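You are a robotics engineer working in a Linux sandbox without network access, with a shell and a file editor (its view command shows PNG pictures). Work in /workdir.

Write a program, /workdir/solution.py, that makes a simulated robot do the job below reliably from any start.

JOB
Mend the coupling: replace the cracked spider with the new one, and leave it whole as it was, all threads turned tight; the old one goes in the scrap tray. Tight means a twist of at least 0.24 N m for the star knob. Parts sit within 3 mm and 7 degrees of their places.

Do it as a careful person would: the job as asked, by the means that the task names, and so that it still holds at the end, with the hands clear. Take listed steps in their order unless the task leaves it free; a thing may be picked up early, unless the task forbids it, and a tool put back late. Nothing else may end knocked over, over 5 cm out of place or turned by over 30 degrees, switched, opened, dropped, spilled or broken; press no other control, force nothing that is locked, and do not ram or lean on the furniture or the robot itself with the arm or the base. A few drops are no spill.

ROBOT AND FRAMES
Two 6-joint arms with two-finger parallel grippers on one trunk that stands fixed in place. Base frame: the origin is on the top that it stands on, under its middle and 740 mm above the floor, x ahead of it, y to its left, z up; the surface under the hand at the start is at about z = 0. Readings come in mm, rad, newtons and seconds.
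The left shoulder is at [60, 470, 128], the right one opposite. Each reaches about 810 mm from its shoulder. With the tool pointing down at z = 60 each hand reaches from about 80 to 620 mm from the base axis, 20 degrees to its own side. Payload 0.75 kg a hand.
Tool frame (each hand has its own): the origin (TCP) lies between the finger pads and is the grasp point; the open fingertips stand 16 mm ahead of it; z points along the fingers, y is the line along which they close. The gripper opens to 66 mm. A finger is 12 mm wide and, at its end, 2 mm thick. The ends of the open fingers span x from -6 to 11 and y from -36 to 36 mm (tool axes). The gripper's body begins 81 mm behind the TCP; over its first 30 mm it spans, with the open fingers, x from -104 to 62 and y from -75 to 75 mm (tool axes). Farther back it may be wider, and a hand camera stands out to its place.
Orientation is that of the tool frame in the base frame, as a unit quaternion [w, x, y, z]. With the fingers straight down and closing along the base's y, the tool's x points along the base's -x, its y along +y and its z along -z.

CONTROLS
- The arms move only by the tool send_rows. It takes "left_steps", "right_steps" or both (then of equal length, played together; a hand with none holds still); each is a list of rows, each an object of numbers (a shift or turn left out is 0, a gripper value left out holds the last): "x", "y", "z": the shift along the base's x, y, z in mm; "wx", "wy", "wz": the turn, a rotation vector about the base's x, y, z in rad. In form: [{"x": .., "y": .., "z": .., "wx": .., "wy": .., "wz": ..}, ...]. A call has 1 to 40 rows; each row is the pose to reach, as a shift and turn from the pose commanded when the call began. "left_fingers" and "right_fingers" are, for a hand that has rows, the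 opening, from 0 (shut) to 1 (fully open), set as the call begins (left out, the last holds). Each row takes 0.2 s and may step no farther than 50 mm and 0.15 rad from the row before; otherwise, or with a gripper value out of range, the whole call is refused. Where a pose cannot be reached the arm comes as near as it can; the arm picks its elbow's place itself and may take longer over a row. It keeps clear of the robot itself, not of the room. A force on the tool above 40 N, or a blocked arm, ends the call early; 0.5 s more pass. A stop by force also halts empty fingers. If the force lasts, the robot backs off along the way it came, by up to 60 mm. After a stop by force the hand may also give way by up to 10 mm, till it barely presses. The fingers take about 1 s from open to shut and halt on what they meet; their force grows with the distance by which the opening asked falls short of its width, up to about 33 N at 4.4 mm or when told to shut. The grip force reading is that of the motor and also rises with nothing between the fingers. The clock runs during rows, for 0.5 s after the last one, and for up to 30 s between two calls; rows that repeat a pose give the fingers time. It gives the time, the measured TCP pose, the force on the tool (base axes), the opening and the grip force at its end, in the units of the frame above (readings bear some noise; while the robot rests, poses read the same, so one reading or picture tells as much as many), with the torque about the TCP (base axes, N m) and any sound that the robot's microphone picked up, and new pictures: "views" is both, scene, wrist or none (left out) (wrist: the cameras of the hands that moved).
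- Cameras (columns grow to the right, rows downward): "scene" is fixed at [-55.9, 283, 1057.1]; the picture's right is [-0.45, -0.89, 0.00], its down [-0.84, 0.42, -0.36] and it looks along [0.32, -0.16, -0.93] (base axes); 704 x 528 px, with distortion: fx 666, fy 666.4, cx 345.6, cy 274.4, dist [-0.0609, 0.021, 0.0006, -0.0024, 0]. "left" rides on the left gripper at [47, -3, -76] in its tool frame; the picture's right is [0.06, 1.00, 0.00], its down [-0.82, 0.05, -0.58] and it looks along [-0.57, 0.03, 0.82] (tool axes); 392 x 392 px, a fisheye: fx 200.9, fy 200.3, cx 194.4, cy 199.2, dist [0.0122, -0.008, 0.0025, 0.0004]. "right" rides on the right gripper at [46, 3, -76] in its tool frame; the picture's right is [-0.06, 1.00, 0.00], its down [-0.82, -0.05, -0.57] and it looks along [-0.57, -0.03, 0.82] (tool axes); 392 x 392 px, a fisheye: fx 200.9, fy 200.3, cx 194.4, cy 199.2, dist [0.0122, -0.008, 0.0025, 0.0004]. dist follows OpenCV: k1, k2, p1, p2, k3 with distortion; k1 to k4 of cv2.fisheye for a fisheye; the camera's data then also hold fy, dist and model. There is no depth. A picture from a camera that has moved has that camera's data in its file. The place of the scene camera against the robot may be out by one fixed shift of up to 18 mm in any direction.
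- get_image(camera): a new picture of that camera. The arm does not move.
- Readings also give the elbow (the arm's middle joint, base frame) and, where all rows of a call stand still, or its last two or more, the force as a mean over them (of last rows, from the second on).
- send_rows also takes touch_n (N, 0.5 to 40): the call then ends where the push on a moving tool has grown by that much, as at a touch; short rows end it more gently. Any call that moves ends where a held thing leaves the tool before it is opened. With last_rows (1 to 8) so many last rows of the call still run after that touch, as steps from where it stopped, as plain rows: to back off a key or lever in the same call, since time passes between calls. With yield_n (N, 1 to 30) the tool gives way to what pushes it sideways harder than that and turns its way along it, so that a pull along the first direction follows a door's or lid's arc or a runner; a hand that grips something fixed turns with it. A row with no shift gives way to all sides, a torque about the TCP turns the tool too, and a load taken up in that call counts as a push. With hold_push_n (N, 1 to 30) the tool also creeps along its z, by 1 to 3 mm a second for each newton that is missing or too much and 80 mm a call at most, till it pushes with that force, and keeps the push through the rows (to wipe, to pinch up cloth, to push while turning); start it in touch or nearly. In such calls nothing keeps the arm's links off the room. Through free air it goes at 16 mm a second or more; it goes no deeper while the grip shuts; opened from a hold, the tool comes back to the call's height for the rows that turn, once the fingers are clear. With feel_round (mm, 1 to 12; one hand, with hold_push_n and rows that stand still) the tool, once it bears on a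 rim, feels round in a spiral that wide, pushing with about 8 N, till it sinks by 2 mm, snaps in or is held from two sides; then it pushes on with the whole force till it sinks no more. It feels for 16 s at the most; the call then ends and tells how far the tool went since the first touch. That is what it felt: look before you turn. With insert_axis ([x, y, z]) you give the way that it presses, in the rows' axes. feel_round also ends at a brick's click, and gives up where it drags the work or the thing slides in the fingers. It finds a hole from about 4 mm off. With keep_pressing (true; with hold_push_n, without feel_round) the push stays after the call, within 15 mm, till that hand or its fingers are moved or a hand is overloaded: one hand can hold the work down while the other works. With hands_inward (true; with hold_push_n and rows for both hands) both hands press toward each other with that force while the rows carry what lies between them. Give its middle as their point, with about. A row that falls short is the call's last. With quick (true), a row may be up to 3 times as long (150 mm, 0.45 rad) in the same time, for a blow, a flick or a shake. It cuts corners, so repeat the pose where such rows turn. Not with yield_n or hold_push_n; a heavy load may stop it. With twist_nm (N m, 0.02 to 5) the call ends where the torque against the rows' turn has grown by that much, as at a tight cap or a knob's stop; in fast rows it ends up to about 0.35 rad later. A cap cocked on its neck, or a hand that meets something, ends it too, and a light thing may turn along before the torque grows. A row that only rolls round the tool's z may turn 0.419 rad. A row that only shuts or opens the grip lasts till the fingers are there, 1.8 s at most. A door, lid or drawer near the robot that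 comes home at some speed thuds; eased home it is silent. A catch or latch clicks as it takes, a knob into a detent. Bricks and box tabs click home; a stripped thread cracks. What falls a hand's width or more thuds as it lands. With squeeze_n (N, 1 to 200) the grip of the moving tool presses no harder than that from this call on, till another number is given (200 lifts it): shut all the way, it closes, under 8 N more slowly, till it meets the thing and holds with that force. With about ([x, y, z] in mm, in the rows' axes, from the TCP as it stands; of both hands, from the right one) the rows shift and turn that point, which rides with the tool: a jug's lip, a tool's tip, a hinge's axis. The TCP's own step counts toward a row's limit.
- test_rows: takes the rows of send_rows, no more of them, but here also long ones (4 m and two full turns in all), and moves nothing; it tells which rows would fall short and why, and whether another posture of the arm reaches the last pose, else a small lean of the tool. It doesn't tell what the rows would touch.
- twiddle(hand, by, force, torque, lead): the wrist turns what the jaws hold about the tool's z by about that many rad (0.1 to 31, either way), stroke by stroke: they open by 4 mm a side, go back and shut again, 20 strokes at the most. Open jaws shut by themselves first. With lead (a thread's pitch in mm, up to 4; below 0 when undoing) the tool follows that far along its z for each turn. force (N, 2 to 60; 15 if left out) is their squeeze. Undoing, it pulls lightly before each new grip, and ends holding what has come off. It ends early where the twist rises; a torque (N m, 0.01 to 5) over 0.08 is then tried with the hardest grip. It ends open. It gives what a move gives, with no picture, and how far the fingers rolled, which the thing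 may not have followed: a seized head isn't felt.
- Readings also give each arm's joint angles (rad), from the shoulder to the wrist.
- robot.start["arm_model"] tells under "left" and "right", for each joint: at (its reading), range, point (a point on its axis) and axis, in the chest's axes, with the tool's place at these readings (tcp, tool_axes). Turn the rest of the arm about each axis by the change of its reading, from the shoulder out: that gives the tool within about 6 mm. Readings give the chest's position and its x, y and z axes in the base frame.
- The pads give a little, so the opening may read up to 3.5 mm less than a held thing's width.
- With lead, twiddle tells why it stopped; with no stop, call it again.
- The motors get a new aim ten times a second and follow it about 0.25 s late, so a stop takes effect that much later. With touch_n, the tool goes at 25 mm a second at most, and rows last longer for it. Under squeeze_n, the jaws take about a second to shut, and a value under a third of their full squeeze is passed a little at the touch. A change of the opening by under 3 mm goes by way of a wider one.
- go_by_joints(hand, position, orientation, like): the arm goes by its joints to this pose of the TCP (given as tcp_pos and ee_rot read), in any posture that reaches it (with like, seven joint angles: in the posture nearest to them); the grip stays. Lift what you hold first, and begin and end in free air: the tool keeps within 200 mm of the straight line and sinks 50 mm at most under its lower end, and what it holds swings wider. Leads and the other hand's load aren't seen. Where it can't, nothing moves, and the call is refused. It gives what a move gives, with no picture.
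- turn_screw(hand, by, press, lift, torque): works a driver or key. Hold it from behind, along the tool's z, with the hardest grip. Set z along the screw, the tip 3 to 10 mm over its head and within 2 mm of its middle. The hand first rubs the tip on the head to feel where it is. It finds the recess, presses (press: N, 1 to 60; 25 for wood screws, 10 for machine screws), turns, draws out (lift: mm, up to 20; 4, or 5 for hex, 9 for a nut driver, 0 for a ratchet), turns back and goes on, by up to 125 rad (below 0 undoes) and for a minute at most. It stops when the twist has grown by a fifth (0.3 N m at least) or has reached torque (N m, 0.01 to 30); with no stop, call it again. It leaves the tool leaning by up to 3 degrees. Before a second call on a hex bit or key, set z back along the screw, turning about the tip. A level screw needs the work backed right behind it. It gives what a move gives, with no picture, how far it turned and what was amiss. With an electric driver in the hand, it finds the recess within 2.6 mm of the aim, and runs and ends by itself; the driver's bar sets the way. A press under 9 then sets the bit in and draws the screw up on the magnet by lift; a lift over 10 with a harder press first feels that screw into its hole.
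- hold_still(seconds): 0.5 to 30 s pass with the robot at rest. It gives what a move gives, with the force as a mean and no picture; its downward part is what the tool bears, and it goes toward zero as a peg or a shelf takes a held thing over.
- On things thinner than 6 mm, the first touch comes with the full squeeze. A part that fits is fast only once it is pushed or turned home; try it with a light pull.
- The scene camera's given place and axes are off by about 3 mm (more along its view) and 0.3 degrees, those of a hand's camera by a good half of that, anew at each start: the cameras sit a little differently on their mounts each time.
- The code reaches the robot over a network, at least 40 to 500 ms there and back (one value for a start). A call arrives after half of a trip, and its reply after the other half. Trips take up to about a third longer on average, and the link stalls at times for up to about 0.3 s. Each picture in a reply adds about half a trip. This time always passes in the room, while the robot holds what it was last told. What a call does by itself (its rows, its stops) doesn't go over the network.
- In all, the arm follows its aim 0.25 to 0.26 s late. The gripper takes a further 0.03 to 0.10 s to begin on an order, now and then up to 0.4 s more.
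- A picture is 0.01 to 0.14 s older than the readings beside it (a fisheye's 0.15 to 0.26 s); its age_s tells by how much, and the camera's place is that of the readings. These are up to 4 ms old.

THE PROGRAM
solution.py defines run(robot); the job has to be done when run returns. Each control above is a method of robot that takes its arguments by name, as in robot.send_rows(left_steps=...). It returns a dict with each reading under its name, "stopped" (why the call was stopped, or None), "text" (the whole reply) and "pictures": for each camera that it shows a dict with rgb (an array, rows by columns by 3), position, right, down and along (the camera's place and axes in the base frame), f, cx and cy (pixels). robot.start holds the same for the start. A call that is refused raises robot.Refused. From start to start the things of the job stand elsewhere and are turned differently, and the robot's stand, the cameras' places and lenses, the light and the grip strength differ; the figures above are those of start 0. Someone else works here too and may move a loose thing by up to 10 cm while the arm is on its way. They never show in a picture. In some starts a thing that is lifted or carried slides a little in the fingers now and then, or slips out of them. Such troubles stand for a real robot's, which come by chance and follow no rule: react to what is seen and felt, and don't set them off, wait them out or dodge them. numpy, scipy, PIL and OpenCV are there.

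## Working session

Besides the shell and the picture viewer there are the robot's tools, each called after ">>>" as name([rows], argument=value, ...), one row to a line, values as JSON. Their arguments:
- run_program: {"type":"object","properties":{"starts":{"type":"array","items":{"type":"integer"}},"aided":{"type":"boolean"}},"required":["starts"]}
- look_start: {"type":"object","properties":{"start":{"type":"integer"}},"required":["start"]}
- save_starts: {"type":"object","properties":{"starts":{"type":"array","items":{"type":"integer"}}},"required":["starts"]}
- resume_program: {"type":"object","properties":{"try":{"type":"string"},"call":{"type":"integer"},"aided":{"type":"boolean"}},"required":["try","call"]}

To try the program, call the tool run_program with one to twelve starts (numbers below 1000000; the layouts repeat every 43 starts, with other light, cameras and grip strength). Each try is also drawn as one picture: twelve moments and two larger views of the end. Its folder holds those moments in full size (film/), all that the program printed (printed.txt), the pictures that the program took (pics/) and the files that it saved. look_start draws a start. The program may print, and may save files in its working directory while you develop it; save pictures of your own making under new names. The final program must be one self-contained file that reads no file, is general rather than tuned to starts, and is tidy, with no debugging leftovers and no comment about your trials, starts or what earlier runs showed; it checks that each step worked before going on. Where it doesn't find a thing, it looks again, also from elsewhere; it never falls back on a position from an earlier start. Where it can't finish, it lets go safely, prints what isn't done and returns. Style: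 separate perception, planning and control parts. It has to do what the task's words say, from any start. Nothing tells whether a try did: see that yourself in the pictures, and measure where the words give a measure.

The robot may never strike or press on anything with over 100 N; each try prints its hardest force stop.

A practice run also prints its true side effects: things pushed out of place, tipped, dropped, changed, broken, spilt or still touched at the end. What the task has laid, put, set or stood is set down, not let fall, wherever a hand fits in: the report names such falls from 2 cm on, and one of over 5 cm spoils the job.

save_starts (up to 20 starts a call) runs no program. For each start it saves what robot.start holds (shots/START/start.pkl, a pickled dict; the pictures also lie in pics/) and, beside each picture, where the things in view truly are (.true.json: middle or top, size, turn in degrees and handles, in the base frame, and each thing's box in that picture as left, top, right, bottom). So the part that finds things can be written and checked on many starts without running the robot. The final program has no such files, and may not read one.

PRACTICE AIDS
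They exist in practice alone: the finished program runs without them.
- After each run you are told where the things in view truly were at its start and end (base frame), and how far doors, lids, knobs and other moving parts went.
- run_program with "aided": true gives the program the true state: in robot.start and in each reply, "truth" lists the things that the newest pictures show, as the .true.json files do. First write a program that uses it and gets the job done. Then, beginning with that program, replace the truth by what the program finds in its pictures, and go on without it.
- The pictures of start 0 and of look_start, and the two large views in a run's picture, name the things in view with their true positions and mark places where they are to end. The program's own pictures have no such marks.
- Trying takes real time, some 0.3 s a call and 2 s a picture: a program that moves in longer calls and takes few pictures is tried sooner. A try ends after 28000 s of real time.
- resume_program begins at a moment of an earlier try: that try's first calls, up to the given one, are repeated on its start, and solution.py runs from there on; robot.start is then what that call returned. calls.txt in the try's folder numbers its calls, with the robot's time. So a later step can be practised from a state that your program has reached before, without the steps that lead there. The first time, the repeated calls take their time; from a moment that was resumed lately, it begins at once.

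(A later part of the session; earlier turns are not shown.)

```bash
cd /workdir && mkdir -p bak && cp -r src bak/src_ctx3 && ls runs && grep -v -E "settle|register|  sink|match|route" runs/011_start21/trace.txt | cut -c1-230 | sed -n 1,200p
```

```text
002_start1
005_start0
006_start0
006_start2
006_start4
006_start7
007_start0
007_start2
008_start21
009_start21
010_start21
010_start3
010_start5
011_start0
011_start21
[3] go_by_joints {'hand': 'left', 'position': [230.14831387560886, 439.9736825121619, 292.7321271707942], 'orientation': [0.005461427056137369, 1.1121606133142046e-07, 0.9999846220735396, -0.0009635512121564728]} clock: 6.7
[12] mount 0.92 [-0.95 -1.41  1.8 ]
[13] go_by_joints {'hand': 'right', 'position': [230.14960776007578, -439.97386699267145, 292.7274014073974], 'orientation': [0.005456086700973906, 2.1612641185465153e-07, 0.9999846510614848, 0.0009637215911663157]} clock: 24.8
[22] mount 0.87 [ 0.17  0.9  -0.71]
[22] fixture 135 0.85 [269.93 -58.11   2.69] 90.92
[22] fixture 196 0.78 [267.3  -54.21  -4.74] 90.81
[22] fixture 157 0.87 [254.26 -49.55  -4.38] 88.56
[22] fixture 260 0.92 [251.69 -51.86  -0.47] 88.64
[22] fixture 338 0.88 [252.07 -49.41  -1.81] 88.56
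[22] fixture 180 0.9 [249.64 -49.19  -0.83] 88.45
[22] F [253.16 -50.7    0.  ] -90.68
[31] at grip [ 0.93 -0.56  0.88] [ 0.07 -0.38  0.17]
[36] at grip [ 0.09 -1.04 -0.02] [-0.01 -0.13  0.13]
[41] at grip [ 0.49 -0.21  3.19] [-0.38 -0.2   0.18]
[42] clasp left star knob 30.6 [-1.6  5.6  0.2]
[43] break -0.07 -2.42
[44] break -0.12 -2.4
[45] break -0.02 -2.36
[46] break -0.11 -2.34
[47] break -0.02 -2.3
[48] break -0.07 -2.27
[49] stroke 0 138.06 [253.55  24.47 157.78] -0.07 [ 2.1 -5.2  6.9]
[50] back [ 1.23 -1.45  6.72]
[52] clasp left star knob 31.0 [0.6 2.  1. ]
[53] stroke 1 139.1 [253.16  23.48 160.76] 0.01 [ 0.6 -5.1  6.9]
[54] back [0.61 0.03 3.19]
[56] clasp left star knob 31.0 [-1.3  2.3  1.7]
[57] stroke 2 140.14 [253.44  24.77 163.17] -0.02 [-0.7  0.6  2.8]
[58] back [0.82 0.22 1.94]
[59] clasp left star knob 31.0 [ 0.9 -3.8  6.7]
[60] stroke 3 141.18 [253.43  25.07 163.07] -0.03 [0.5 0.  6.3]
[61] back [0.82 0.23 3.47]
[63] clasp left star knob 30.6 [-0.5  3.   2.1]
[64] stroke 4 142.22 [253.52  24.98 167.25] -0.05 [-2.1  7.7  4.2]
[65] back [0.51 0.52 3.51]
[68] clasp left star knob 30.9 [-0.5  2.1  5.5]
[69] stroke 5 143.26 [253.26  22.79 169.35] 0.01 [-0.7  1.4  5.4]
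[70] back [0.32 1.53 0.84]
[73] clasp left star knob 31.4 [0.1 1.9 5.6]
[74] stroke 6 144.3 [253.23  23.57 171.21] -0.01 [ 1.8 -6.2 10.6]
[75] pull 0.1 [ -3.2   9.8 -17.2]
[77] back [ 1.08 -0.78  1.1 ]
[78] clasp left star knob 31.6 [-5.3 12.8  0.2]
[79] stroke 7 145.34 [253.29  25.16 167.8 ] 0.03 [-1.1  3.4  0.1]
[80] pull 7.82 [-4.2 12.3 -5.1]
[81] lifted [-0.75 -0.08  1.73] [-4.7 12.6 -5.9]
[82] grip left star knob 43 73 0.88 [ 0.76  0.54 23.77] [ 1.27 -1.1 ] 3.39 31.5
[82] spot left star knob 1.31 [150. 182.] 96.725586 15.95
[84] grip left star knob 67 74 0.81 [ 0.73  0.57 23.77] [ 1.28 -1.11] 3.41 31.5
[100] at grip [0.59 0.38 0.23] [ 0.1  -0.04 -0.11]
[101] clasp right star knob 30.5 [ 1.1 -0.1  5. ]
[102] break -0.08 2.66
[103] break -0.08 2.63
[104] break -0.04 2.59
[105] break -0.05 2.57
[106] break -0.04 2.53
[107] break -0.03 2.51
[108] stroke 0 138.08 [ 252.47 -126.92  161.67] -0.04 [-2.5 -5.7  4.9]
[109] back [-0.06 -0.3   3.55]
[112] clasp right star knob 30.6 [-0.6 -1.9  2.8]
[113] stroke 1 139.12 [ 252.88 -126.73  162.56] -0.02 [ 2.7  4.3 10. ]
[114] back [1.05 0.28 3.88]
[117] clasp right star knob 30.9 [ 0.2 -0.7  3.2]
[118] stroke 2 140.16 [ 251.55 -127.72  164.88] 0.0 [-1.1 -4.7  5.6]
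[119] back [1.28 0.89 2.22]
[121] clasp right star knob 30.6 [ 0.  -0.1  5.1]
[122] stroke 3 141.2 [ 253.06 -126.84  166.07] -0.07 [-1.5 -4.5  4.5]
[123] back [-0.04 -0.08  2.96]
[125] clasp right star knob 31.1 [1.  0.  6.1]
[126] stroke 4 142.24 [ 252.35 -127.42  164.88] -0.04 [-1.5 -3.5  5.1]
[127] back [ 0.05 -0.88  1.69]
[128] clasp right star knob 30.7 [-0.1 -4.4  0.1]
[129] stroke 5 143.28 [ 253.05 -126.54  165.27] 0.01 [-1.7 -3.4  3.7]
[130] back [-0.04 -0.39  3.34]
[133] clasp right star knob 31.0 [1.4 1.6 6.5]
[134] stroke 6 144.32 [ 253.45 -126.95  168.68] -0.05 [-2.6 -4.6  4.2]
[135] pull 0.2 [ -1.5  -2.2 -30.5]
[137] back [-0.33  0.54  2.57]
[140] clasp right star knob 31.0 [-1.2 -1.   3. ]
[141] stroke 7 145.37 [ 252.35 -127.34  169.09] -0.04 [-0.5 -1.9  4.8]
[142] pull 12.32 [ 0.3  1.4 -5. ]
[143] lifted [0.76 0.89 3.44] [ 1.7  2.5 -4.6]
[144] grip right star knob 35 57 0.76 [ 0.74 -0.14 24.93] [-2.67  0.14] 2.84 31.0
[144] spot right star knob 1.1 [ 108. -182.] 71.15039 12.27
[146] grip right star knob 66 72 0.88 [ 0.71 -0.11 24.91] [-2.64  0.16] 2.84 31.2
[160] at grip [ 0.33  0.81 -0.08] [0.01 0.22 0.24]
[161] clasp bridge 35.7 [-1.6 -4.7  3.3]
[162] lifted [ 0.65  0.75 -3.18] [ 1.6  3.2 -6.5]
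[163] grip bridge 227 237 0.92 [-0.65  0.06 18.45] [ 0.23 -0.03] 179.72 35.7
[163] spot bridge 1.73 [ 164. -266.] 50.362793 -33.38
[165] grip bridge 240 240 0.93 [-0.76 -0.09 18.5 ] [0.22 0.01] 179.71 35.7
[174]    TRUTH cracked spider [245.0, -50.0, 83.0] -90.0 0 [75.0, 91.0]
[183] at grip [-0.79  0.26  0.93] [-0.11  0.11 -0.17]
[184] clasp upper hub 51.3 [-0.4 -1.3  4.9]
[185] lifted [-0.76 -0.12 -2.65] [ 1.4  1.6 -7.5]
[186] grip upper hub 76 81 0.65 [ 0.28  0.01 35.67] [-1.39 -0.74] -179.65 51.3
[186] spot upper hub 1.55 [ 388. -154.] 52.787598 -73.68
[188] grip upper hub 85 90 0.54 [ 0.14  0.07 35.63] [-1.32 -0.6 ] -179.65 51.3
[197]    TRUTH cracked spider [245.0, -50.0, 83.0] -90.0 0 [75.0, 91.0]
[209] at grip [ 0.32 -0.57  0.37] [-0.24 -0.03 -0.23]
[210] clasp cracked spider 54.4 [-0.2 -0.6  5.2]
[211] lifted [0.63 0.76 0.84] [ 0.1  2.1 -5.1]
[212] grip cracked spider 151 150 0.77 [ 0.33 -0.02 19.53] [ 0.86 -0.11] -179.7 54.4
[212] spot cracked spider 1.61 [  -4. -196.] 68.7876 -12.87
[214] grip cracked spider 131 138 0.67 [ 0.27 -0.07 19.51] [ 0.94 -0.06] -179.75 54.4
[220] send_rows {} clock: 498.6 | stops so far: 1, the hardest at 40 N | stopped in row 3 (right hand): the force on the tool passed its limit at 40 N (the readings are from after the stop); the commanded pose is now the measured 
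[226] jaws [(88, 0.94, np.float64(0.4)), (70, 0.76, np.float64(8.7)), (63, 0.67, np.float64(26.2)), (60, 0.6, np.float64(45.3)), (59, 0.61, np.float64(60.9)), (60, 0.61, np.float64(78.4)), (61, 0.64, np.float64(95.2)), (71, 0.76, 
[226] jaw 0.37 0.94
[226] fetch new spider inf 0.09
[234] at grip [-0.15 -0.26  0.24] [ 0.02 -0.02  0.1 ]
[235] clasp new spider 54.2 [-3.   3.   3.2]
[236] lifted [ 0.22 -0.42  1.67] [-0.1  0.3 -6.2]
[237] grip new spider 162 173 0.85 [-0.96  0.21 19.33] [ 2.2  -1.11] -59.91 54.2
[237] spot new spider 2.54 [122.  84.] 52.725594 110.98
[239] grip new spider 171 169 0.84 [-0.72  0.18 19.37] [ 2.1  -1.06] -59.99 54.2
[248] fetch new spider 0.68 0.63
[259] at grip [ 0.68 -1.06 -0.41] [-0.23 -0.04 -0.02]
[262] at grip [ 0.24  0.27 -0.36] [-0.07  0.22 -0.16]
[263] clasp new spider 54.7 [1.4 9.3 7.8]
[264] lifted [-1.15 -1.08 -2.22] [-0.5  3.1 -5. ]
[265] grip new spider 152 162 0.8 [-1.19 -0.31 20.24] [2.27 0.26] -60.14 54.7
[265]    TRUTH new spider [114.0, 84.0, 26.0] 30.0 0 [18.0, 34.0]
[267] grip new spider 148 149 0.74 [-1.21 -0.16 20.2 ] [2.28 0.21] -60.11 54.4
[273] grip new spider 156 157 0.78 [-1.19 -0.11 20.16] [2.26 0.18] -60.08 54.4
[273] over seat [ 0.99  0.09 -0.39] [-0.01  0.18 -0.15]
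[275] grip new spider 160 158 0.8 [-1.17 -0.1  20.12] [2.24 0.17] -60.0 54.4
[275] over seat [ 0.05 -0.08  0.04] [ 0.1  -0.01  0.01]
[283] offered new spider -2.03
[284]    TRUTH new spider [245.0, -50.0, 83.0] 90.0 0 [75.0, 91.0]
[288]    TRUTH new spider [245.0, -50.0, 83.0] 90.0 0 [75.0, 91.0]
[288] fetch upper hub 0.58 inf
[298] at grip [1.71 1.17 0.32] [0.09 0.02 1.97]
[300] at grip [ 0.44 -0.27 -1.36] [ 0.01  0.24 -4.94]
[301] clasp upper hub 51.2 [-2.2 -1.9  4.9]
[302] lifted [0.71 2.16 0.03] [ 1.7  2.1 -7.6]
[303] grip upper hub 87 89 0.59 [-0.38 -0.56 38.45] [-1.27  0.32] -174.9 51.2
[303]    TRUTH upper hub [384.0, -149.0, 57.0] 156.0 0 [20.0, 94.0]
[305] grip upper hub 72 80 0.54 [-0.11 -0.45 38.52] [-1.44  0.23] -174.9 51.2
[311] grip upper hub 84 89 0.65 [ 0.12 -0.32 38.54] [-1.61  0.13] -174.91 51.2
[311] over seat [ 1.2  -0.17 -1.71] [-0.2  -0.36 -0.12]
[317] grip upper hub 94 95 0.69 [ 0.32 -0.3  38.53] [-1.78  0.09] -174.91 51.2
[317] over seat [-0.09  0.72  1.01] [0.06 0.15 0.15]
[321] grip upper hub 90 99 0.68 [ 0.38 -0.18 38.53] [-1.85  0.  ] -174.91 51.2
[321] over seat [ 0.09 -0.05 -1.23] [-0.1  -0.04 -0.24]
[329] offered upper hub 0.05
[330]    TRUTH upper hub [245.0, -49.0, 114.0] -89.0 0 [77.0, 151.0]
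[334]    TRUTH upper hub [246.0, -49.0, 114.0] -90.0 0 [77.0, 151.0]
[334] fetch bridge 0.25 inf
[341] at grip [-0.01  0.6   0.29] [0.16 0.24 0.  ]
[342] clasp bridge 35.2 [1.3 2.2 5. ]
[343] lifted [0.84 2.42 2.18] [-0.2  1.2 -8.2]
[344] grip bridge 238 237 0.92 [-0.47 -0.1  18.22] [-0.   -0.14] 179.96 35.2
[344]    TRUTH bearing bridge [162.0, -265.0, 28.0] -150.0 0 [21.0, 35.0]
[346] grip bridge 236 237 0.92 [-0.49  0.02 18.  ] [ 0.01 -0.16] 179.95 35.2
[352] grip bridge 231 231 0.9 [-0.54  0.02 17.86] [-0.06 -0.15] 179.95 35.2
[352] over seat [-0.35  0.81  2.37] [ 0.01 -0.14  0.08]
[358] grip bridge 235 231 0.92 [-0.56  0.03 17.82] [-0.09 -0.14] 179.96 35.2
[358] over seat [-0.09  0.85 -0.47] [-0.16  0.07  0.23]
[364] grip bridge 231 234 0.9 [-0.57  0.02 17.77] [-0.13 -0.14] 179.96 35.2
[364] over seat [ 1.29 -0.37  0.96] [0.06 0.07 0.06]
[374] offered bridge 0.37
[375]    TRUTH bearing bridge [245.0, -50.0, 131.0] -90.0 0 [125.0, 137.0]
[379]    TRUTH bearing bridge [245.0, -49.0, 131.0] -90.0 0 [125.0, 137.0]
[379] fetch left star knob 0.01 inf
[387] at grip [-0.33 -0.78  0.15] [-0.2   0.21  0.96]
[388] clasp left star knob 30.6 [-0.3  1.3  2.8]
[389] lifted [-0.05 -1.25  1.52] [ 0.2  0.5 -6.9]
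[390] grip left star knob 38 59 0.8 [-1.1   0.06 23.94] [-2.17 -0.23] 0.17 30.4
[392] grip left star knob 62 72 0.96 [-1.61  0.39 23.8 ] [ 0.26 -0.07] 0.74 30.4
[398] grip left star knob 72 75 0.96 [-1.64  0.4  23.79] [ 0.28 -0.05] 0.71 30.4
[398] over seat [ 1.38 -0.41 -0.38] [-0.1  -0.12 -0.02]
[400] grip left star knob 74 74 0.97 [-1.65  0.41 23.8 ] [ 0.29 -0.03] 0.69 30.4
[400] over seat [-0.46 -0.14  0.39] [-0.05  0.17 -0.09]
[405] offered left star knob 6.58
[406]    TRUTH star knob [245.0, 25.0, 155.0] 144.0 0 [144.0, 166.0]
[406]    TRUTH star knob [104.0, -185.0, 11.0] 31.0 0 [0.0, 21.0]
[407] stroke 0 [254.87  23.46 166.32] 0.0 [ 0.1 -2.7 12.2] -2.71 None
[408]    TRUTH star knob [245.0, 25.0, 154.0] -166.0 0 [143.0, 164.0]
[408]    TRUTH star knob [104.0, -185.0, 11.0] 31.0 0 [0.0, 21.0]
[412] clasp left star knob 30.4 [-0.5 -0.8  7.1]
[413] stroke 1 [253.82  24.56 167.14] 0.03 [-0.3  2.4  0.7] -2.7 None
[414]    TRUTH star knob [245.0, 25.0, 153.0] -105.0 0 [142.0, 163.0]
[414]    TRUTH star knob [104.0, -185.0, 11.0] 31.0 0 [0.0, 21.0]
[417] clasp left star knob 30.6 [ 1.1 -3.2  6.3]
[418] stroke 2 [254.13  24.95 166.76] 0.07 [ 1.2 -2.3  3.4] -2.71 None
[419]    TRUTH star knob [245.0, 25.0, 152.0] -44.0 0 [141.0, 162.0]
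[419]    TRUTH star knob [104.0, -185.0, 11.0] 31.0 0 [0.0, 21.0]
[423] clasp left star knob 31.1 [ 0.2 -0.6  4.2]
[424] stroke 3 [254.14  24.36 165.53] 0.03 [-0.4  1.4  0.6] -2.71 None
[425]    TRUTH star knob [245.0, 25.0, 151.0] 17.0 0 [140.0, 161.0]
[425]    TRUTH star knob [104.0, -185.0, 11.0] 31.0 0 [0.0, 21.0]
[429] clasp left star knob 31.2 [0.  1.5 5.4]
[430] stroke 4 [253.52  24.83 166.79] 0.08 [ 1.5 -5.7 10.1] -2.71 None
[431]    TRUTH star knob [245.0, 25.0, 150.0] 76.0 0 [139.0, 160.0]
[431]    TRUTH star knob [104.0, -185.0, 11.0] 31.0 0 [0.0, 21.0]
[434] clasp left star knob 31.1 [ 0.5 -2.8  6.8]
[436] stroke 5 [254.34  24.46 163.92] 0.05 [-1.   3.1  1.6] -2.72 None
[437]    TRUTH star knob [245.0, 25.0, 149.0] 137.0 0 [138.0, 159.0]
[437]    TRUTH star knob [104.0, -185.0, 11.0] 31.0 0 [0.0, 21.0]
[440] clasp left star knob 30.8 [0.5 1.2 3.7]
```

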